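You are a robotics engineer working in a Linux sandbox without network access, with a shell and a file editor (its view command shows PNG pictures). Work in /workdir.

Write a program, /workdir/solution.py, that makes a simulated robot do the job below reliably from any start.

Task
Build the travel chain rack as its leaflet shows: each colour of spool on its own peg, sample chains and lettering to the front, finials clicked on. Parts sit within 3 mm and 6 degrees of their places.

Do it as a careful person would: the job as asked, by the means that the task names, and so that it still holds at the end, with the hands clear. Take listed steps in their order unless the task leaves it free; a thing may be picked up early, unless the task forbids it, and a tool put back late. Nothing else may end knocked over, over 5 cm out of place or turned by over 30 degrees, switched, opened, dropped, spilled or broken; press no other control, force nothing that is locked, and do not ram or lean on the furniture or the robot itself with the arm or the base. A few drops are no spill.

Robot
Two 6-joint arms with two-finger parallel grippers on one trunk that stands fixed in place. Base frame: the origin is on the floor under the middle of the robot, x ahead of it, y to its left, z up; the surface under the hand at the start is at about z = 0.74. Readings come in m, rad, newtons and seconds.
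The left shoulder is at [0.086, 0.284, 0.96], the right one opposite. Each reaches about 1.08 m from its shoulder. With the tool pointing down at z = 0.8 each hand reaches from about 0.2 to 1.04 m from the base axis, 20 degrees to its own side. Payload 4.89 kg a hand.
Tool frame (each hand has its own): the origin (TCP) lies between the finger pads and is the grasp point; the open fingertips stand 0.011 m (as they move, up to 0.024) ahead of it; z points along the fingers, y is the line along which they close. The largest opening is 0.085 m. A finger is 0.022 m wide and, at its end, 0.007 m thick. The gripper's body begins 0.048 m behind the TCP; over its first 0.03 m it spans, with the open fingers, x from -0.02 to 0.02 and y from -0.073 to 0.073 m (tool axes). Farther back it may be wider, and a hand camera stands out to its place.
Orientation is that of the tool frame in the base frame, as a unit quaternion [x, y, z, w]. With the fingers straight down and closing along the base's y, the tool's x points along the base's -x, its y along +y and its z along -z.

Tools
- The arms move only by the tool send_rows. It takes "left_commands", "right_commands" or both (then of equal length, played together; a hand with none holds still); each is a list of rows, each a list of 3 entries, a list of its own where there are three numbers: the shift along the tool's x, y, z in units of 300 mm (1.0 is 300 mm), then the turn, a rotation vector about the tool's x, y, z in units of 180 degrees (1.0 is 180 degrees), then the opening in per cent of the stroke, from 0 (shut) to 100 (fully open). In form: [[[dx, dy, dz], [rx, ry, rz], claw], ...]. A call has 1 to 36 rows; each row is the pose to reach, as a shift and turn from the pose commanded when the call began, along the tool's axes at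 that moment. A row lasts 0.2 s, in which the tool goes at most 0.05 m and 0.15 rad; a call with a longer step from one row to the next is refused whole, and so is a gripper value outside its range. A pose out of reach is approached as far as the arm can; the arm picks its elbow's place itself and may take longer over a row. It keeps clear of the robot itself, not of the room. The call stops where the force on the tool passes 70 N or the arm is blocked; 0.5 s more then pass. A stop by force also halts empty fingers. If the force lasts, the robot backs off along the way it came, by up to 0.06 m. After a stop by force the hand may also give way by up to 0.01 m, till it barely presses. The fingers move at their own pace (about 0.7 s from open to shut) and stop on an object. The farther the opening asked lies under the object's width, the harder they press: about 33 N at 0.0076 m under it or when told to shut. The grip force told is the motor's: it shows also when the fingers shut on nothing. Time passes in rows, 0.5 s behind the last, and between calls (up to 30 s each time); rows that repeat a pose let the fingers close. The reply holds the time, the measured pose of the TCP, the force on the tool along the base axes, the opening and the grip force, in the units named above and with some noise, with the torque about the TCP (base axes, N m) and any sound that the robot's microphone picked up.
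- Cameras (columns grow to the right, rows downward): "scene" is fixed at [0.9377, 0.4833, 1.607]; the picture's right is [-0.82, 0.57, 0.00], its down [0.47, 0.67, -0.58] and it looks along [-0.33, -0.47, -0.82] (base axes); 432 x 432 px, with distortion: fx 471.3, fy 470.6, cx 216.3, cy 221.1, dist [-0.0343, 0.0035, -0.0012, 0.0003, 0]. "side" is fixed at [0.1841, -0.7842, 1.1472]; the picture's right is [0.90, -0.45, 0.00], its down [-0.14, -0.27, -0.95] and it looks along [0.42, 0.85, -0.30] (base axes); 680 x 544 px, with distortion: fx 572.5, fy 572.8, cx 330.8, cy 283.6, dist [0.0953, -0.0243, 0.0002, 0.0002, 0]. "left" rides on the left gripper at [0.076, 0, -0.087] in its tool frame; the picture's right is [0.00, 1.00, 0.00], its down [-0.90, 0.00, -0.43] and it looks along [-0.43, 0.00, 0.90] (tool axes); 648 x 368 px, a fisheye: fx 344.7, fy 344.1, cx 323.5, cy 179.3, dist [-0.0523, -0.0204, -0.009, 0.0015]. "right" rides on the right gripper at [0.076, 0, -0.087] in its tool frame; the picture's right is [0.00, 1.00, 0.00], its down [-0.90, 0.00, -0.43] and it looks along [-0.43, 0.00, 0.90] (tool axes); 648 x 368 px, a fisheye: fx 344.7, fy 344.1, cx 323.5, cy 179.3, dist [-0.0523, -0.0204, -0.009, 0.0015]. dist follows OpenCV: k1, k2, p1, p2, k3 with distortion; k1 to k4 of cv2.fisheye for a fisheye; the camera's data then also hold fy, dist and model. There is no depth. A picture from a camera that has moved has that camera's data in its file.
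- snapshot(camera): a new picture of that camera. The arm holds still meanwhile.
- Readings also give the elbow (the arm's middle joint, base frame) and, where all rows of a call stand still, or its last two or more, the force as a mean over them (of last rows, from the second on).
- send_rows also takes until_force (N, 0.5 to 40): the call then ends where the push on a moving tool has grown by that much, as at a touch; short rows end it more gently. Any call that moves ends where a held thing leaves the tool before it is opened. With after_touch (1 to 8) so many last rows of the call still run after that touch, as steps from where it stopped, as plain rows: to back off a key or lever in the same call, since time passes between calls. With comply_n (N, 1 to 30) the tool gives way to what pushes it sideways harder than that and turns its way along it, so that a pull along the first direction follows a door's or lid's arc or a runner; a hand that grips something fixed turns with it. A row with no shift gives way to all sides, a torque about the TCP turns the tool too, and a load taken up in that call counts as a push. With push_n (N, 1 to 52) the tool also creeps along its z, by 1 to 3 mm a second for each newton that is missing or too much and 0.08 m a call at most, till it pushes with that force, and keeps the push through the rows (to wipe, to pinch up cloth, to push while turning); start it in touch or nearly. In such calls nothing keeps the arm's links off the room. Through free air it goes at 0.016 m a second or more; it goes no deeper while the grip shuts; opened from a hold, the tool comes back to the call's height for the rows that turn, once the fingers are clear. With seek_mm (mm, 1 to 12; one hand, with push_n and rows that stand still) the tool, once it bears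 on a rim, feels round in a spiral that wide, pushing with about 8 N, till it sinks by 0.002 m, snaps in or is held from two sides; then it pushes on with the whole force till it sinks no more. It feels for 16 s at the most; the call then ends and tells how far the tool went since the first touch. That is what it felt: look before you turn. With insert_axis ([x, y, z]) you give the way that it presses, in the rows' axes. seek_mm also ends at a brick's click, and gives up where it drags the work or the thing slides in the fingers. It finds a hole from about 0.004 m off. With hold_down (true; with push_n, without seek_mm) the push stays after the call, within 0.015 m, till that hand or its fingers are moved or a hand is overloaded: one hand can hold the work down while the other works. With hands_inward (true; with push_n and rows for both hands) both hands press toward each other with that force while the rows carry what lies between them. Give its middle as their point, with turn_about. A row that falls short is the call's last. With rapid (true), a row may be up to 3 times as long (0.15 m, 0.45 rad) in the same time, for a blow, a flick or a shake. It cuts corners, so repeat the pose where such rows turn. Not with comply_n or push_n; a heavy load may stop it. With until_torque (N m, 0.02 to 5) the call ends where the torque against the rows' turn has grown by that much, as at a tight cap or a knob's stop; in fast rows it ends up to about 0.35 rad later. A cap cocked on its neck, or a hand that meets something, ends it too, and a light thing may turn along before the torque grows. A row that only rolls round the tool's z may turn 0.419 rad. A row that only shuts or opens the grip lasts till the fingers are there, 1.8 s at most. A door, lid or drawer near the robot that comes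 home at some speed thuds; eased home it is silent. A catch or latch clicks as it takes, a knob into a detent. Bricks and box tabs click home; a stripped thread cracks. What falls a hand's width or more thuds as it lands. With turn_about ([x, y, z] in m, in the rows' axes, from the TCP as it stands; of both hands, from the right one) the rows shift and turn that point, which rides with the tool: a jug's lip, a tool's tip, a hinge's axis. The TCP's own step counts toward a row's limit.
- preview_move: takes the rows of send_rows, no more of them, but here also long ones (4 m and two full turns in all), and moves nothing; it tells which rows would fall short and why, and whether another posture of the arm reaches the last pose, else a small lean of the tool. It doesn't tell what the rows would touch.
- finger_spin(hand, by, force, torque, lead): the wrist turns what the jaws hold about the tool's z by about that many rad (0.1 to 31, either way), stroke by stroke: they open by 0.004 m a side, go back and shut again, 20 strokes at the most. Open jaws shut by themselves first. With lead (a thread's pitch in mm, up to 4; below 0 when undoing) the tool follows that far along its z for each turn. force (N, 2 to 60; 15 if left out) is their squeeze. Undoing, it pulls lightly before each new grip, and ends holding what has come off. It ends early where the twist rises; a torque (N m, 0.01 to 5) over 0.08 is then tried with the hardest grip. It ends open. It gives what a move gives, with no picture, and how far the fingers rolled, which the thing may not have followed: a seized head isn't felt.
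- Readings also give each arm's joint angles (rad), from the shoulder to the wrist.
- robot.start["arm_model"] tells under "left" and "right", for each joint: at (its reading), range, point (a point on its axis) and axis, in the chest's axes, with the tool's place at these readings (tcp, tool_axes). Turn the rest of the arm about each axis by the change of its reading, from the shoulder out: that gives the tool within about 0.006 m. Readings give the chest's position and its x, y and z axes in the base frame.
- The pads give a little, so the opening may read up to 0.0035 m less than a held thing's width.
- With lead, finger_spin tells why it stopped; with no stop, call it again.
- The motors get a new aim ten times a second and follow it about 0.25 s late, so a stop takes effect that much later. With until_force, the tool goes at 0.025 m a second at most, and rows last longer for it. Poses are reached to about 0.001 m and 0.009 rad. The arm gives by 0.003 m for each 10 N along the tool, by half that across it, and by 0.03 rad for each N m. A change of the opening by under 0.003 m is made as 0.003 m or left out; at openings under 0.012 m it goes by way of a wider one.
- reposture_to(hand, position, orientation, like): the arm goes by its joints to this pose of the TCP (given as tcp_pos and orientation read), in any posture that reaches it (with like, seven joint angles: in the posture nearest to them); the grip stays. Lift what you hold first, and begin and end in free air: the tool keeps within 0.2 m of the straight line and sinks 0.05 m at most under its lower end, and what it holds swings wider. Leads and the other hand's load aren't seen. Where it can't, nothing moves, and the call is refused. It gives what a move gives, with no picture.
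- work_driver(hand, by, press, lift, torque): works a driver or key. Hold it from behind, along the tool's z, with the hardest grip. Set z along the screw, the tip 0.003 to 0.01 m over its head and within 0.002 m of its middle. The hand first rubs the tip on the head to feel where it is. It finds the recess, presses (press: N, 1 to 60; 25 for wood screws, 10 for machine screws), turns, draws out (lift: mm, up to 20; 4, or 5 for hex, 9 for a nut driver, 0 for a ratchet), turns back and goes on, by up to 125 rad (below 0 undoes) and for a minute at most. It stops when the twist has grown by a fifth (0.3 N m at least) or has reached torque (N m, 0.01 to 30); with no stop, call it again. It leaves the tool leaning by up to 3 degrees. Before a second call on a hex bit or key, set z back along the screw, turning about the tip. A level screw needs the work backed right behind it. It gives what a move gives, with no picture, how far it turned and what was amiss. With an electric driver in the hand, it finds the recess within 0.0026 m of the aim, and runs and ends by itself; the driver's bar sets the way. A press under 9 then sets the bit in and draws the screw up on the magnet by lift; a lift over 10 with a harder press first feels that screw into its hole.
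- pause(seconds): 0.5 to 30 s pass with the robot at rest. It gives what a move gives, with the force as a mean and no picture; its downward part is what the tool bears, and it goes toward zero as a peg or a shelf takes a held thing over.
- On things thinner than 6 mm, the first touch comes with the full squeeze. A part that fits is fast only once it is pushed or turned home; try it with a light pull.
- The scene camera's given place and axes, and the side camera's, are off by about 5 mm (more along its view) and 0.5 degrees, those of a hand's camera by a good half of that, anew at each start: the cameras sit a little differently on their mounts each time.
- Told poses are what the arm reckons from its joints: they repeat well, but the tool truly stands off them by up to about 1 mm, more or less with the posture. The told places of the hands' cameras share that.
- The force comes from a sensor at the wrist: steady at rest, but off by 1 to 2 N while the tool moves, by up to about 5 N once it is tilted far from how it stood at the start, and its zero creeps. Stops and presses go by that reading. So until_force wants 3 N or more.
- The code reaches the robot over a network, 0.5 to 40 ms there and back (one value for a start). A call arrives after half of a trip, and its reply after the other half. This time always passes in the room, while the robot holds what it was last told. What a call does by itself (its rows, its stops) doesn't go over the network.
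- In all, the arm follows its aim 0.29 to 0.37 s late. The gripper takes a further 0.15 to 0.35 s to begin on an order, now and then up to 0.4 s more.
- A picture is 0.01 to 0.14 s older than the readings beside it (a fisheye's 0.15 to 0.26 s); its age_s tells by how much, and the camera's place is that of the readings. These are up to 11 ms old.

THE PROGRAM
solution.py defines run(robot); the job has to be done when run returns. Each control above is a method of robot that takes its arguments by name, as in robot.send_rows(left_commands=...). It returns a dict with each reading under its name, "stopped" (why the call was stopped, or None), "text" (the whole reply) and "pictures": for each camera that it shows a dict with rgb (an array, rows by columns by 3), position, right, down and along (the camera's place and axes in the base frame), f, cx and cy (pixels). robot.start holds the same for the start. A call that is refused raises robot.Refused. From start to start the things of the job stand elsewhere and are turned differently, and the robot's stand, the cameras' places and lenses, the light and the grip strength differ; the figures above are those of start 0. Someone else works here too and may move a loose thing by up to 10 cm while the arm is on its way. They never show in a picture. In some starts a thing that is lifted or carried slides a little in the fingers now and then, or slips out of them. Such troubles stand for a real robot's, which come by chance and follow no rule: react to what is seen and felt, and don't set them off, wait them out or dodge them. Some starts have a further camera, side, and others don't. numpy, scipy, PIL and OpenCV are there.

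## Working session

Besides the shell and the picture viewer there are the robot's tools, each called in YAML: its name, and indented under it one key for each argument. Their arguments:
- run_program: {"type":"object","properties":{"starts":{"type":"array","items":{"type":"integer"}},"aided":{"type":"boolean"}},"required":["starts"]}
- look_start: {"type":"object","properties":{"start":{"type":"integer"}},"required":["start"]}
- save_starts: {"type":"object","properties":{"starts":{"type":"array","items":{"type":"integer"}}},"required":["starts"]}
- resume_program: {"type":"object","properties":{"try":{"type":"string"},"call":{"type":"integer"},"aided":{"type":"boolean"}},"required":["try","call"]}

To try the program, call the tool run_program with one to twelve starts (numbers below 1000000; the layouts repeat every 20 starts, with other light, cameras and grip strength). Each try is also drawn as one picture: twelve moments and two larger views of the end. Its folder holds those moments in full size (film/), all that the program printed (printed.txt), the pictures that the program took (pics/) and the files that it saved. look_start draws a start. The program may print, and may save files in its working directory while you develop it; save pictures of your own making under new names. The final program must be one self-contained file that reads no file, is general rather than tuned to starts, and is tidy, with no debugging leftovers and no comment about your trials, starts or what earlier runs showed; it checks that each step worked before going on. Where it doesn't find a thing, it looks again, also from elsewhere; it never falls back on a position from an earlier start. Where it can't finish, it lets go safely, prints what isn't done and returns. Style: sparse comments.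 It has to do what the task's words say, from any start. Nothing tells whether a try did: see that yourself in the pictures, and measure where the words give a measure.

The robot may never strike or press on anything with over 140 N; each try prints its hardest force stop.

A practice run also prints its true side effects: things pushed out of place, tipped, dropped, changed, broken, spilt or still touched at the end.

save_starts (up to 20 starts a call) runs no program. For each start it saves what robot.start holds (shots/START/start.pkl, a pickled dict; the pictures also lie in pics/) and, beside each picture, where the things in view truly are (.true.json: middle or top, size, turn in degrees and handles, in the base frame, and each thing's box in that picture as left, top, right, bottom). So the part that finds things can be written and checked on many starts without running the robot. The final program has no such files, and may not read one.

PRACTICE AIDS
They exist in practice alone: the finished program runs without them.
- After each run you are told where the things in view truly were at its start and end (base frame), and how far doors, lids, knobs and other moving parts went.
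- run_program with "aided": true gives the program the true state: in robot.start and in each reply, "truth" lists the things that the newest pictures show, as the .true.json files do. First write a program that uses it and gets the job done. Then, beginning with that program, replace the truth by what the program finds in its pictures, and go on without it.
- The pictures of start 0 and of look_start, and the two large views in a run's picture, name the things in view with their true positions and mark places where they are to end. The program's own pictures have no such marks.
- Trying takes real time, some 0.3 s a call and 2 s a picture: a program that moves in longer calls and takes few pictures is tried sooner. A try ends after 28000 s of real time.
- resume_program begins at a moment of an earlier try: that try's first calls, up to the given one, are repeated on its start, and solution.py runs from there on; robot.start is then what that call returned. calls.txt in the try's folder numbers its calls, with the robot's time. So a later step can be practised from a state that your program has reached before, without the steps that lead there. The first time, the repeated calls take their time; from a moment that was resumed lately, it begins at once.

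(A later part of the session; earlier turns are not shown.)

run_program:
  starts: [21,22,23,24,25,26,27,28,29,30]
  aided: true

```text
start 21: the program ran to its end; ended at 992 s after 455 calls; force stops 0; side effects: none; picture: runs/031_start21/film.png
truly, at the start (base frame, m): travel rack base middle [0.693, -0.04, 0.75], turned 1.0 degrees; stepped plywood cheek middle [0.702, 0.21, 0.849], turned -90.0 degrees; stepped plywood cheek middle [0.702, 0.15, 0.849], turned -90.0 degrees; peg shelf middle [0.402, -0.181, 0.758], turned 92.0 degrees; velvet sample bar middle [0.753, -0.277, 0.766], turned -99.0 degrees; peg shelf middle [0.607, -0.284, 0.758], turned -97.0 degrees; velvet sample bar middle [0.816, -0.289, 0.766], turned -87.0 degrees; red painted spool middle [0.542, -0.016, 0.762], turned 89.0 degrees; blue painted spool middle [0.488, 0.093, 0.762], turned 113.0 degrees; yellow painted spool middle [0.512, -0.164, 0.762], turned 127.0 degrees; green painted spool middle [0.433, 0.042, 0.762], turned 82.0 degrees; black painted spool middle [0.483, 0.019, 0.762], turned -116.0 degrees; pink painted spool middle [0.507, -0.109, 0.762], turned -40.0 degrees; white painted spool middle [0.482, 0.293, 0.762], turned -14.0 degrees; purple painted spool middle [0.484, -0.035, 0.762], turned 108.0 degrees; grooved top rail middle [0.672, -0.292, 0.747], turned -88.0 degrees
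truly, at the end (base frame, m): travel rack base middle [0.693, -0.04, 0.75], turned 1.0 degrees; stepped plywood cheek middle [0.783, -0.038, 0.851], turned 1.0 degrees; stepped plywood cheek middle [0.603, -0.041, 0.851], turned 1.0 degrees; peg shelf middle [0.694, -0.07, 0.819], turned 1.0 degrees; velvet sample bar middle [0.694, -0.1, 0.799], turned 1.0 degrees; peg shelf middle [0.693, -0.004, 0.864], turned -179.0 degrees; velvet sample bar middle [0.693, -0.035, 0.844], turned 1.0 degrees; red painted spool middle [0.634, -0.072, 0.833], turned -180.0 degrees; blue painted spool middle [0.674, -0.07, 0.833], turned 115.0 degrees; yellow painted spool middle [0.714, -0.07, 0.833], turned 69.0 degrees; green painted spool middle [0.754, -0.069, 0.833], turned -7.0 degrees; black painted spool middle [0.632, -0.005, 0.878], turned -160.0 degrees; pink painted spool middle [0.673, -0.005, 0.878], turned -54.0 degrees; white painted spool middle [0.712, -0.004, 0.878], turned -73.0 degrees; purple painted spool middle [0.752, -0.003, 0.878], turned 98.0 degrees; grooved top rail middle [0.692, 0.026, 0.938], turned -179.0 degrees
DROP bar; trying again
DROP rail; trying again
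the sign slipped out; trying again
FLIP 1
the sign does not go onto its seat; trying again

start 22: the program ran to its end; ended at 888 s after 395 calls; force stops 0; side effects: none; picture: runs/031_start22/film.png
truly, at the start (base frame, m): travel rack base middle [0.739, 0.005, 0.75], turned 78.0 degrees; stepped plywood cheek middle [0.779, 0.253, 0.849], turned -95.0 degrees; stepped plywood cheek middle [0.773, 0.193, 0.849], turned -95.0 degrees; peg shelf middle [0.479, -0.024, 0.758], turned 77.0 degrees; velvet sample bar middle [0.8, -0.245, 0.766], turned -90.0 degrees; peg shelf middle [0.597, -0.295, 0.758], turned -55.0 degrees; velvet sample bar middle [0.95, -0.247, 0.766], turned 129.0 degrees; red painted spool middle [0.594, 0.033, 0.762], turned 91.0 degrees; blue painted spool middle [0.533, 0.221, 0.762], turned 99.0 degrees; yellow painted spool middle [0.587, -0.148, 0.762], turned 86.0 degrees; green painted spool middle [0.615, 0.197, 0.762], turned 88.0 degrees; black painted spool middle [0.573, 0.129, 0.762], turned 103.0 degrees; pink painted spool middle [0.594, -0.042, 0.762], turned 114.0 degrees; white painted spool middle [0.525, 0.328, 0.762], turned 95.0 degrees; purple painted spool middle [0.607, 0.077, 0.762], turned 90.0 degrees; grooved top rail middle [0.737, -0.282, 0.747], turned 88.0 degrees
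truly, at the end (base frame, m): travel rack base middle [0.739, 0.005, 0.75], turned 78.0 degrees; stepped plywood cheek middle [0.72, -0.083, 0.851], turned 77.0 degrees; stepped plywood cheek middle [0.758, 0.093, 0.851], turned 78.0 degrees; peg shelf middle [0.705, 0.013, 0.864], turned 78.0 degrees; velvet sample bar middle [0.734, 0.005, 0.844], turned 78.0 degrees; peg shelf middle [0.769, -0.001, 0.819], turned -102.0 degrees; velvet sample bar middle [0.798, -0.008, 0.799], turned 78.0 degrees; red painted spool middle [0.756, -0.06, 0.833], turned 100.0 degrees; blue painted spool middle [0.764, -0.02, 0.833], turned 70.0 degrees; yellow painted spool middle [0.773, 0.018, 0.833], turned 144.0 degrees; green painted spool middle [0.781, 0.057, 0.833], turned 146.0 degrees; black painted spool middle [0.692, -0.045, 0.878], turned 176.0 degrees; pink painted spool middle [0.7, -0.007, 0.878], turned 87.0 degrees; white painted spool middle [0.709, 0.032, 0.878], turned 24.0 degrees; purple painted spool middle [0.717, 0.072, 0.878], turned 53.0 degrees; grooved top rail middle [0.675, 0.02, 0.938], turned 78.0 degrees
DROP shelf; trying again
DROP finial; trying again
FLIP 0
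DROP sign; trying again

start 23: the program ran to its end; ended at 1521 s after 524 calls; force stops 0; side effects: none; picture: runs/031_start23/film.png
truly, at the start (base frame, m): travel rack base middle [0.723, -0.004, 0.75], turned 18.0 degrees; stepped plywood cheek middle [0.771, 0.248, 0.849], turned -88.0 degrees; stepped plywood cheek middle [0.774, 0.188, 0.849], turned -88.0 degrees; peg shelf middle [0.4, -0.138, 0.758], turned -89.0 degrees; velvet sample bar middle [0.741, -0.326, 0.766], turned 84.0 degrees; peg shelf middle [0.492, -0.297, 0.758], turned 89.0 degrees; velvet sample bar middle [0.875, -0.32, 0.766], turned 59.0 degrees; red painted spool middle [0.545, 0.025, 0.762], turned 84.0 degrees; blue painted spool middle [0.486, 0.214, 0.762], turned 106.0 degrees; yellow painted spool middle [0.608, -0.158, 0.762], turned -114.0 degrees; green painted spool middle [0.564, 0.212, 0.762], turned -44.0 degrees; black painted spool middle [0.623, 0.213, 0.762], turned 91.0 degrees; pink painted spool middle [0.511, -0.046, 0.762], turned 98.0 degrees; white painted spool middle [0.417, 0.236, 0.762], turned 111.0 degrees; purple painted spool middle [0.582, 0.141, 0.762], turned 98.0 degrees; grooved top rail middle [0.623, -0.335, 0.747], turned 50.0 degrees
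truly, at the end (base frame, m): travel rack base middle [0.723, -0.004, 0.75], turned 18.0 degrees; stepped plywood cheek middle [0.637, -0.033, 0.851], turned 18.0 degrees; stepped plywood cheek middle [0.808, 0.023, 0.851], turned 18.0 degrees; peg shelf middle [0.711, 0.029, 0.864], turned 18.0 degrees; velvet sample bar middle [0.721, -0.001, 0.844], turned 18.0 degrees; peg shelf middle [0.732, -0.034, 0.819], turned -162.0 degrees; velvet sample bar middle [0.742, -0.063, 0.799], turned 18.0 degrees; red painted spool middle [0.676, -0.053, 0.833], turned 56.0 degrees; blue painted spool middle [0.713, -0.04, 0.833], turned 92.0 degrees; yellow painted spool middle [0.752, -0.028, 0.833], turned -110.0 degrees; green painted spool middle [0.789, -0.015, 0.833], turned -116.0 degrees; black painted spool middle [0.654, 0.011, 0.878], turned 75.0 degrees; pink painted spool middle [0.693, 0.023, 0.878], turned 118.0 degrees; white painted spool middle [0.731, 0.036, 0.878], turned 114.0 degrees; purple painted spool middle [0.769, 0.048, 0.878], turned 146.0 degrees; grooved top rail middle [0.702, 0.058, 0.938], turned -162.0 degrees
the purple spool has been moved; trying again
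DROP yellow spool; trying again
DROP bar; trying again
the rail slipped out; trying again
DROP finial; trying again
DROP finial; trying again
there is no way to take and place the finial; trying again
there is no way to take and place the finial; trying again
there is no way to take and place the finial; trying again
there is no way to take and place the finial; trying again
there is no way to take and place the finial; trying again
there is no way to take and place the finial; trying again
there is no way to take and place the finial; trying again
there is no way to take and place the finial; trying again
there is no way to take and place the finial; trying again
there is no way to take and place the finial; trying again
stopping: the finial takes too many tries
not done: finial
not done: finial
not done: sign

start 24: the program ran to its end; ended at 901 s after 389 calls; force stops 0; side effects: none; picture: runs/031_start24/film.png
truly, at the start (base frame, m): travel rack base middle [0.808, -0.052, 0.75], turned -90.0 degrees; stepped plywood cheek middle [0.816, 0.177, 0.849], turned -89.0 degrees; stepped plywood cheek middle [0.817, 0.117, 0.849], turned -89.0 degrees; peg shelf middle [0.574, -0.278, 0.758], turned -44.0 degrees; velvet sample bar middle [0.825, -0.295, 0.766], turned -89.0 degrees; peg shelf middle [0.717, -0.292, 0.758], turned -87.0 degrees; velvet sample bar middle [0.992, -0.336, 0.766], turned 24.0 degrees; red painted spool middle [0.693, -0.024, 0.762], turned 81.0 degrees; blue painted spool middle [0.586, 0.22, 0.762], turned 55.0 degrees; yellow painted spool middle [0.592, -0.1, 0.762], turned 126.0 degrees; green painted spool middle [0.559, 0.121, 0.762], turned 106.0 degrees; black painted spool middle [0.64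, 0.136, 0.762], turned -142.0 degrees; pink painted spool middle [0.669, -0.111, 0.762], turned 78.0 degrees; white painted spool middle [0.672, 0.276, 0.762], turned 117.0 degrees; purple painted spool middle [0.573, -0.039, 0.762], turned 166.0 degrees; grooved top rail middle [0.778, -0.29, 0.747], turned -92.0 degrees
truly, at the end (base frame, m): travel rack base middle [0.808, -0.052, 0.75], turned -90.0 degrees; stepped plywood cheek middle [0.808, 0.038, 0.851], turned -90.0 degrees; stepped plywood cheek middle [0.808, -0.142, 0.851], turned -90.0 degrees; peg shelf middle [0.777, -0.052, 0.819], turned -90.0 degrees; velvet sample bar middle [0.813, -0.053, 0.844], turned -90.0 degrees; peg shelf middle [0.844, -0.052, 0.864], turned 90.0 degrees; velvet sample bar middle [0.747, -0.053, 0.799], turned -90.0 degrees; red painted spool middle [0.778, 0.008, 0.833], turned 69.0 degrees; blue painted spool middle [0.777, -0.033, 0.833], turned -34.0 degrees; yellow painted spool middle [0.778, -0.072, 0.833], turned 67.0 degrees; green painted spool middle [0.778, -0.111, 0.833], turned -21.0 degrees; black painted spool middle [0.844, 0.007, 0.878], turned -141.0 degrees; pink painted spool middle [0.844, -0.032, 0.878], turned 128.0 degrees; white painted spool middle [0.844, -0.071, 0.878], turned 97.0 degrees; purple painted spool middle [0.845, -0.112, 0.878], turned 72.0 degrees; grooved top rail middle [0.875, -0.053, 0.938], turned -90.0 degrees
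DROP green spool; trying again
DROP rail; trying again
DROP finial; trying again
FLIP 0

start 25: the program ran to its end; ended at 981 s after 412 calls; force stops 0; side effects: none; picture: runs/031_start25/film.png
truly, at the start (base frame, m): travel rack base middle [0.731, 0.01, 0.75], turned -78.0 degrees; stepped plywood cheek middle [0.772, 0.262, 0.849], turned -89.0 degrees; stepped plywood cheek middle [0.773, 0.202, 0.849], turned -89.0 degrees; peg shelf middle [0.414, -0.129, 0.758], turned 90.0 degrees; velvet sample bar middle [0.755, -0.25, 0.766], turned 95.0 degrees; peg shelf middle [0.594, -0.262, 0.758], turned -81.0 degrees; velvet sample bar middle [0.832, -0.24, 0.766], turned -94.0 degrees; red painted spool middle [0.519, 0.04, 0.762], turned -52.0 degrees; blue painted spool middle [0.466, 0.215, 0.762], turned 69.0 degrees; yellow painted spool middle [0.575, 0.027, 0.762], turned 84.0 degrees; green painted spool middle [0.592, 0.26, 0.762], turned 59.0 degrees; black painted spool middle [0.478, 0.109, 0.762], turned 119.0 degrees; pink painted spool middle [0.547, -0.1, 0.762], turned -161.0 degrees; white painted spool middle [0.538, 0.289, 0.762], turned 94.0 degrees; purple painted spool middle [0.533, 0.143, 0.762], turned -36.0 degrees; grooved top rail middle [0.666, -0.312, 0.747], turned 93.0 degrees
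truly, at the end (base frame, m): travel rack base middle [0.731, 0.01, 0.75], turned -78.0 degrees; stepped plywood cheek middle [0.749, -0.078, 0.851], turned -78.0 degrees; stepped plywood cheek middle [0.712, 0.098, 0.851], turned -78.0 degrees; peg shelf middle [0.765, 0.017, 0.864], turned 102.0 degrees; velvet sample bar middle [0.671, -0.002, 0.799], turned -78.0 degrees; peg shelf middle [0.701, 0.004, 0.819], turned -78.0 degrees; velvet sample bar middle [0.735, 0.011, 0.844], turned -78.0 degrees; red painted spool middle [0.689, 0.063, 0.833], turned -10.0 degrees; blue painted spool middle [0.697, 0.023, 0.833], turned 126.0 degrees; yellow painted spool middle [0.705, -0.015, 0.833], turned 144.0 degrees; green painted spool middle [0.713, -0.055, 0.833], turned 126.0 degrees; black painted spool middle [0.752, 0.076, 0.878], turned 176.0 degrees; pink painted spool middle [0.761, 0.036, 0.878], turned -179.0 degrees; white painted spool middle [0.769, -0.002, 0.878], turned 21.0 degrees; purple painted spool middle [0.778, -0.042, 0.878], turned 80.0 degrees; grooved top rail middle [0.795, 0.024, 0.938], turned -78.0 degrees
DROP purple spool; trying again
DROP bar; trying again
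the rail has been moved; trying again
DROP finial; trying again
the finial has been moved; trying again

start 26: the program ran to its end; ended at 670 s after 308 calls; force stops 0; side effects: none; picture: runs/031_start26/film.png
truly, at the start (base frame, m): travel rack base middle [0.649, -0.064, 0.75], turned -8.0 degrees; stepped plywood cheek middle [0.689, 0.186, 0.849], turned -88.0 degrees; stepped plywood cheek middle [0.692, 0.126, 0.849], turned -88.0 degrees; peg shelf middle [0.36, -0.173, 0.758], turned -19.0 degrees; velvet sample bar middle [0.698, -0.307, 0.766], turned -99.0 degrees; peg shelf middle [0.529, -0.383, 0.758], turned -84.0 degrees; velvet sample bar middle [0.88, -0.343, 0.766], turned -130.0 degrees; red painted spool middle [0.537, 0.085, 0.762], turned 134.0 degrees; blue painted spool middle [0.504, 0.216, 0.762], turned 89.0 degrees; yellow painted spool middle [0.549, -0.221, 0.762], turned 99.0 degrees; green painted spool middle [0.465, 0.144, 0.762], turned 153.0 degrees; black painted spool middle [0.432, -0.001, 0.762], turned 115.0 degrees; pink painted spool middle [0.452, -0.076, 0.762], turned 99.0 degrees; white painted spool middle [0.588, 0.32, 0.762], turned 51.0 degrees; purple painted spool middle [0.475, 0.085, 0.762], turned 117.0 degrees; grooved top rail middle [0.625, -0.287, 0.747], turned -92.0 degrees
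truly, at the end (base frame, m): travel rack base middle [0.65, -0.064, 0.75], turned -8.0 degrees; stepped plywood cheek middle [0.739, -0.076, 0.851], turned -8.0 degrees; stepped plywood cheek middle [0.561, -0.051, 0.851], turned -8.0 degrees; peg shelf middle [0.645, -0.094, 0.819], turned -8.0 degrees; velvet sample bar middle [0.65, -0.059, 0.844], turned -8.0 degrees; peg shelf middle [0.655, -0.028, 0.864], turned -8.0 degrees; velvet sample bar middle [0.641, -0.124, 0.799], turned -8.0 degrees; red painted spool middle [0.586, -0.086, 0.833], turned 60.0 degrees; blue painted spool middle [0.626, -0.091, 0.833], turned 61.0 degrees; yellow painted spool middle [0.665, -0.097, 0.833], turned 92.0 degrees; green painted spool middle [0.705, -0.102, 0.833], turned 115.0 degrees; black painted spool middle [0.595, -0.02, 0.878], turned 62.0 degrees; pink painted spool middle [0.635, -0.026, 0.878], turned 90.0 degrees; white painted spool middle [0.675, -0.031, 0.878], turned 90.0 degrees; purple painted spool middle [0.714, -0.037, 0.878], turned 155.0 degrees; grooved top rail middle [0.66, 0.002, 0.938], turned 172.0 degrees

start 27: the program ran to its end; ended at 780 s after 360 calls; force stops 0; side effects: none; picture: runs/031_start27/film.png
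truly, at the start (base frame, m): travel rack base middle [0.709, 0.03, 0.75], turned -91.0 degrees; stepped plywood cheek middle [0.695, 0.257, 0.849], turned -84.0 degrees; stepped plywood cheek middle [0.701, 0.198, 0.849], turned -84.0 degrees; peg shelf middle [0.406, 0.066, 0.758], turned -81.0 degrees; velvet sample bar middle [0.71, -0.283, 0.766], turned -91.0 degrees; peg shelf middle [0.583, -0.291, 0.758], turned -87.0 degrees; velvet sample bar middle [0.778, -0.26, 0.766], turned 94.0 degrees; red painted spool middle [0.587, 0.008, 0.762], turned 126.0 degrees; blue painted spool middle [0.469, 0.252, 0.762], turned 69.0 degrees; yellow painted spool middle [0.467, -0.144, 0.762], turned -31.0 degrees; green painted spool middle [0.536, 0.197, 0.762], turned 159.0 degrees; black painted spool middle [0.553, 0.096, 0.762], turned 63.0 degrees; pink painted spool middle [0.528, -0.117, 0.762], turned -56.0 degrees; white painted spool middle [0.491, 0.318, 0.762], turned 88.0 degrees; purple painted spool middle [0.479, 0.039, 0.762], turned 120.0 degrees; grooved top rail middle [0.656, -0.269, 0.747], turned -87.0 degrees
truly, at the end (base frame, m): travel rack base middle [0.709, 0.03, 0.75], turned -91.0 degrees; stepped plywood cheek middle [0.711, 0.12, 0.851], turned -91.0 degrees; stepped plywood cheek middle [0.708, -0.06, 0.851], turned -91.0 degrees; peg shelf middle [0.678, 0.031, 0.819], turned -91.0 degrees; velvet sample bar middle [0.649, 0.032, 0.799], turned -91.0 degrees; peg shelf middle [0.745, 0.03, 0.838], turned -91.0 degrees; velvet sample bar middle [0.714, 0.03, 0.844], turned -91.0 degrees; red painted spool middle [0.68, 0.091, 0.833], turned 4.0 degrees; blue painted spool middle [0.679, 0.051, 0.833], turned 22.0 degrees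; yellow painted spool middle [0.678, 0.011, 0.833], turned 66.0 degrees; green painted spool middle [0.677, -0.029, 0.833], turned -143.0 degrees; black painted spool middle [0.747, 0.09, 0.878], turned 106.0 degrees; pink painted spool middle [0.745, 0.05, 0.878], turned -72.0 degrees; white painted spool middle [0.744, 0.01, 0.878], turned 97.0 degrees; purple painted spool middle [0.744, -0.03, 0.878], turned 95.0 degrees; grooved top rail middle [0.775, 0.029, 0.938], turned -91.0 degrees
DROP shelf; trying again
DROP red spool; trying again
the yellow spool has been moved; trying again

start 28: the program ran to its end; ended at 1131 s after 476 calls; force stops 0; side effects: none; picture: runs/031_start28/film.png
truly, at the start (base frame, m): travel rack base middle [0.698, 0.111, 0.75], turned -90.0 degrees; stepped plywood cheek middle [0.74, 0.351, 0.849], turned -94.0 degrees; stepped plywood cheek middle [0.736, 0.291, 0.849], turned -94.0 degrees; peg shelf middle [0.485, 0.062, 0.758], turned 83.0 degrees; velvet sample bar middle [0.73, -0.151, 0.766], turned -91.0 degrees; peg shelf middle [0.534, -0.162, 0.758], turned 153.0 degrees; velvet sample bar middle [0.856, -0.257, 0.766], turned -77.0 degrees; red painted spool middle [0.551, 0.128, 0.762], turned 80.0 degrees; blue painted spool middle [0.473, 0.256, 0.762], turned 66.0 degrees; yellow painted spool middle [0.613, -0.042, 0.762], turned -71.0 degrees; green painted spool middle [0.561, 0.312, 0.762], turned 82.0 degrees; black painted spool middle [0.555, 0.266, 0.762], turned 88.0 degrees; pink painted spool middle [0.587, 0.012, 0.762], turned 87.0 degrees; white painted spool middle [0.457, 0.388, 0.762], turned 90.0 degrees; purple painted spool middle [0.531, 0.214, 0.762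], turned 70.0 degrees; grooved top rail middle [0.682, -0.157, 0.747], turned -95.0 degrees
truly, at the end (base frame, m): travel rack base middle [0.698, 0.111, 0.75], turned -90.0 degrees; stepped plywood cheek middle [0.698, 0.021, 0.851], turned -90.0 degrees; stepped plywood cheek middle [0.698, 0.201, 0.851], turned -90.0 degrees; peg shelf middle [0.733, 0.111, 0.864], turned 90.0 degrees; velvet sample bar middle [0.637, 0.11, 0.799], turned -90.0 degrees; peg shelf middle [0.668, 0.111, 0.819], turned -90.0 degrees; velvet sample bar middle [0.702, 0.112, 0.844], turned -90.0 degrees; red painted spool middle [0.668, 0.171, 0.833], turned 68.0 degrees; blue painted spool middle [0.668, 0.132, 0.833], turned 112.0 degrees; yellow painted spool middle [0.669, 0.091, 0.833], turned -7.0 degrees; green painted spool middle [0.668, 0.051, 0.833], turned 127.0 degrees; black painted spool middle [0.733, 0.17, 0.878], turned 114.0 degrees; pink painted spool middle [0.734, 0.13, 0.878], turned 43.0 degrees; white painted spool middle [0.734, 0.09, 0.878], turned 6.0 degrees; purple painted spool middle [0.734, 0.051, 0.878], turned 26.0 degrees; grooved top rail middle [0.764, 0.111, 0.938], turned 90.0 degrees
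DROP cheek; trying again
DROP shelf; trying again
DROP black spool; trying again
DROP red spool; trying again
DROP yellow spool; trying again
DROP rail; trying again
DROP finial; trying again
FLIP 0

start 29: the program ran to its end; ended at 1771 s after 711 calls; force stops 0; side effects: rack finial1 on the floor; picture: runs/031_start29/film.png
truly, at the start (base frame, m): travel rack base middle [0.762, 0.006, 0.75], turned -99.0 degrees; stepped plywood cheek middle [0.816, 0.255, 0.849], turned -82.0 degrees; stepped plywood cheek middle [0.824, 0.195, 0.849], turned -82.0 degrees; peg shelf middle [0.471, -0.194, 0.758], turned 89.0 degrees; velvet sample bar middle [0.809, -0.284, 0.766], turned -95.0 degrees; peg shelf middle [0.577, -0.359, 0.758], turned -109.0 degrees; velvet sample bar middle [0.963, -0.295, 0.766], turned -37.0 degrees; red painted spool middle [0.614, 0.015, 0.762], turned 117.0 degrees; blue painted spool middle [0.552, 0.148, 0.762], turned -127.0 degrees; yellow painted spool middle [0.561, -0.131, 0.762], turned 20.0 degrees; green painted spool middle [0.495, 0.143, 0.762], turned 85.0 degrees; black painted spool middle [0.622, 0.16, 0.762], turned 65.0 degrees; pink painted spool middle [0.568, -0.054, 0.762], turned 106.0 degrees; white painted spool middle [0.538, 0.33, 0.762], turned 44.0 degrees; purple painted spool middle [0.603, 0.084, 0.762], turned 118.0 degrees; grooved top rail middle [0.76, -0.243, 0.747], turned -87.0 degrees
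truly, at the end (base frame, m): travel rack base middle [0.762, 0.006, 0.75], turned -99.0 degrees; stepped plywood cheek middle [0.748, -0.082, 0.851], turned -99.0 degrees; stepped plywood cheek middle [0.777, 0.095, 0.851], turned -100.0 degrees; peg shelf middle [0.732, 0.011, 0.819], turned 81.0 degrees; velvet sample bar middle [0.766, 0.005, 0.844], turned -99.0 degrees; peg shelf middle [0.797, 0.0, 0.864], turned -99.0 degrees; velvet sample bar middle [0.702, 0.017, 0.799], turned -99.0 degrees; red painted spool middle [0.741, 0.071, 0.833], turned 78.0 degrees; blue painted spool middle [0.735, 0.031, 0.833], turned -135.0 degrees; yellow painted spool middle [0.729, -0.008, 0.833], turned 41.0 degrees; green painted spool middle [0.722, -0.048, 0.833], turned 76.0 degrees; black painted spool middle [0.807, 0.059, 0.878], turned 100.0 degrees; pink painted spool middle [0.801, 0.02, 0.878], turned 66.0 degrees; white painted spool middle [0.795, -0.019, 0.878], turned -25.0 degrees; purple painted spool middle [0.788, -0.059, 0.878], turned -177.0 degrees; grooved top rail middle [0.827, -0.004, 0.938], turned -99.0 degrees
DROP finial; trying again
DROP finial; trying again
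the finial slipped out; trying again
the finial does not go onto its seat; trying again
the fingers missed the finial; trying again
the finial is not to be seen; trying again
the finial is not to be seen; trying again
the finial is not to be seen; trying again
the finial is not to be seen; trying again
stopping: the finial takes too many tries
not done: finial
not done: sign

start 30: the program ran to its end; ended at 2221 s after 897 calls; force stops 0; side effects: none; picture: runs/031_start30/film.png
truly, at the start (base frame, m): travel rack base middle [0.637, 0.105, 0.75], turned -82.0 degrees; stepped plywood cheek middle [0.689, 0.345, 0.849], turned -83.0 degrees; stepped plywood cheek middle [0.697, 0.285, 0.849], turned -83.0 degrees; peg shelf middle [0.381, -0.14, 0.758], turned 132.0 degrees; velvet sample bar middle [0.673, -0.2, 0.766], turned -91.0 degrees; peg shelf middle [0.566, -0.192, 0.758], turned -85.0 degrees; velvet sample bar middle [0.776, -0.11, 0.766], turned 88.0 degrees; red painted spool middle [0.48, 0.117, 0.762], turned 102.0 degrees; blue painted spool middle [0.403, 0.313, 0.762], turned 97.0 degrees; yellow painted spool middle [0.442, 0.016, 0.762], turned 70.0 degrees; green painted spool middle [0.418, 0.242, 0.762], turned 105.0 degrees; black painted spool middle [0.518, 0.296, 0.762], turned 100.0 degrees; pink painted spool middle [0.501, 0.003, 0.762], turned 62.0 degrees; white painted spool middle [0.456, 0.331, 0.762], turned -59.0 degrees; purple painted spool middle [0.453, 0.188, 0.762], turned -145.0 degrees; grooved top rail middle [0.626, -0.15, 0.747], turned -88.0 degrees
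truly, at the end (base frame, m): travel rack base middle [0.637, 0.105, 0.75], turned -82.0 degrees; stepped plywood cheek middle [0.624, 0.194, 0.851], turned -82.0 degrees; stepped plywood cheek middle [0.65, 0.016, 0.851], turned -82.0 degrees; peg shelf middle [0.606, 0.101, 0.819], turned 98.0 degrees; velvet sample bar middle [0.576, 0.097, 0.799], turned -82.0 degrees; peg shelf middle [0.672, 0.111, 0.864], turned -82.0 degrees; velvet sample bar middle [0.641, 0.107, 0.844], turned -82.0 degrees; red painted spool middle [0.598, 0.16, 0.833], turned 122.0 degrees; blue painted spool middle [0.604, 0.121, 0.833], turned 149.0 degrees; yellow painted spool middle [0.61, 0.082, 0.833], turned 153.0 degrees; green painted spool middle [0.615, 0.041, 0.833], turned 167.0 degrees; black painted spool middle [0.664, 0.17, 0.878], turned 139.0 degrees; pink painted spool middle [0.67, 0.131, 0.878], turned 42.0 degrees; white painted spool middle [0.675, 0.091, 0.878], turned -111.0 degrees; purple painted spool middle [0.681, 0.052, 0.878], turned 179.0 degrees; grooved top rail middle [0.702, 0.115, 0.938], turned -82.0 degrees
the blue spool has been moved; trying again
DROP finial; trying again
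DROP sign; trying again
FLIP 1
the sign is not to be seen; trying again
the sign is not to be seen; trying again
the sign is not to be seen; trying again
the sign is not to be seen; trying again
the sign is not to be seen; trying again
the sign is not to be seen; trying again
the sign is not to be seen; trying again
the sign is not to be seen; trying again
the sign is not to be seen; trying again
the sign is not to be seen; trying again
stopping: the sign takes too many tries
not done: sign
```

```bash
cd /workdir; ls; wc -l src/*.py; ls runs | tail -15; for s in 21 22 24 28; do echo == $s; grep -n -i -E "read|FLIP|sign" runs/031_start$s/log.txt | cut -c1-200 | tail -20; done
```

```text
bak
build.sh
dev
pics
runs
shots
solution.py
src
start0
v
   217 src/a_geom.py
   115 src/b_parts.py
   246 src/c_see.py
   322 src/d_find.py
   136 src/d_hunt.py
   121 src/e_arm.py
   291 src/f_plan.py
   497 src/g_job.py
   103 src/y_debug.py
  2048 total
029_start22
029_start24
029_start26
029_start29
030_start26
031_start21
031_start22
031_start23
031_start24
031_start25
031_start26
031_start27
031_start28
031_start29
031_start30
== 21
18:44s v12 front sign 0.59
439:681s v90 == plan sign to (0, 66, 196) cost 0.11 left [0.00 0.00 38.0] (c0.1 lean 0 open 27 drop 0 roll 80 str 481) (c0.0 lean 0 open 11 drop 0 roll -23 str 687)
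441:685s v91 confirm sign 1 1.00 [0.16 0.33 -0.00 0.00 0.00 -0.05]
447:693s v91 TROUBLE the sign slipped out
453:707s v95 refind sign [(0.34, '[541.4 335.4 765.0]', 0), (0.32, '[581.2 432.5 765.0]', 0), (0.24, '[708.3 432.3 742.5]', 90)]
455:707s v95 front sign 4.77
456:707s v95 read [0.86 0.00 0.35 0.00]
457:707s v95 == FLIP 1
458:707s v95 == plan sign to (0, 66, 196) cost 2.08 left [-25.0 -9.3 25.0] (c0.1 lean 0 open 72 drop 0 roll 78 str 508) right [25.0 0.00 38.0] (c0.0 lean 45 open 27 drop 0 roll -161 str 461) (c0.0 lea
460:728s v96 confirm sign 1 0.98 [0.06 -0.00 0.32 -0.00 -0.04 -0.00]
559:887s v100 TROUBLE the sign does not go onto its seat
570:912s v105 refind sign [(0.9, '[481.4 2.6 765.0]', 0), (0.08, '[468.0 17.2 742.5]', 90)]
571:912s v105 front sign 0.88
572:912s v105 read [0.48 0.00 0.79 0.04]
573:912s v105 == plan sign to (0, 66, 196) cost 3.04 right [29.7 0.00 12.2] (c0.2 lean 45 open 27 drop 0 roll -7 str 668) left [-15.0 0.00 38.0] (c0.0 lean 53 open 27 drop 0 roll -106 str 468) (c0.0 l
575:924s v106 confirm sign 1 0.59 [-0.14 0.13 0.00 0.00 -0.00 -0.04]
602:971s v111 confirm sign 1 0.90 [0.86 0.13 -0.00 0.00 0.00 -0.09]
607:988s v115 read [0.00 0.08 0.00 0.03]
== 22
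18:45s v12 front sign 0.53
440:725s v92 confirm sign 1 0.94 [0.63 0.02 -0.00 0.00 -0.00 0.12]
469:774s v96 == FLIP 0
470:774s v96 == plan sign to (0, 66, 196) cost 0.19 left [0.00 0.00 38.0] (c0.1 lean 0 open 27 drop 0 roll 90 str 534) (c0.1 lean 0 open 11 drop 0 roll 79 str 677)
472:780s v97 confirm sign 1 1.00 [0.20 0.30 0.00 -0.00 0.00 0.10]
478:790s v97 == DROP sign 11 [0.90 -212.8 214.6]
480:791s v97 TROUBLE DROP sign
486:804s v101 refind sign [(0.96, '[569.0 -7.3 765.0]', 0), (0.26, '[872.4 -6.8 765.0]', 0), (0.25, '[871.4 -30.3 765.0]', 0)]
487:804s v101 front sign 0.76
488:804s v101 read [0.45 0.00 0.79 0.00]
489:804s v101 == plan sign to (0, 66, 196) cost 2.87 right [-32.8 0.00 12.2] (c0.0 lean 45 open 27 drop 0 roll -45 str 694) left [0.00 0.00 38.0] (c0.0 lean 53 open 27 drop 0 roll 75 str 443) (c0.0 le
492:824s v102 confirm sign 1 0.54 [0.22 -0.80 -0.00 -0.00 -0.00 0.02]
519:869s v107 confirm sign 1 0.95 [0.61 -0.29 0.00 -0.00 -0.00 0.28]
524:883s v111 read [0.00 0.00 0.00 0.00]
== 24
18:45s v12 front sign 0.81
265:423s v61 confirm sign 1 0.90 [-0.08 0.29 0.00 -0.00 0.00 -0.05]
397:671s v87 confirm sign 1 0.95 [-0.45 -0.09 -0.00 -0.00 -0.00 -0.17]
468:812s v97 == FLIP 0
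469:812s v97 == plan sign to (0, 66, 196) cost 2.87 left [-15.0 0.00 38.0] (c0.2 lean 45 open 27 drop 0 roll 54 str 707) (c0.4 lean 45 open 11 drop 0 roll -104 str 771)
471:817s v98 confirm sign 1 1.00 [-0.37 -4.7 0.00 0.00 0.00 0.18]
472:817s v98 == SLIDE sign 13.69
511:873s v101 confirm sign 1 0.92 [0.34 1.2 -0.00 -0.00 0.00 0.00]
517:895s v105 read [0.11 0.00 0.00 0.00]
== 28
18:44s v12 front sign 0.63
40:107s v17 confirm sign 1 0.91 [0.03 0.23 -0.00 0.00 0.00 -0.03]
190:371s v47 confirm sign 1 0.94 [0.18 -0.42 0.00 0.00 0.00 0.26]
542:978s v121 confirm sign 1 0.97 [-0.11 0.29 -0.00 -0.00 -0.00 -0.14]
596:1084s v127 == FLIP 0
597:1084s v127 == plan sign to (0, 66, 196) cost 0.17 left [0.00 0.00 38.0] (c0.1 lean 0 open 27 drop 0 roll -82 str 474) (c0.1 lean 0 open 11 drop 0 roll 77 str 709)
599:1089s v128 confirm sign 1 1.00 [-0.07 0.35 0.00 -0.00 0.00 0.06]
617:1114s v131 confirm sign 1 0.83 [-0.85 0.30 -0.00 -0.00 -0.00 0.02]
622:1127s v135 read [0.11 0.00 0.00 0.00]
```

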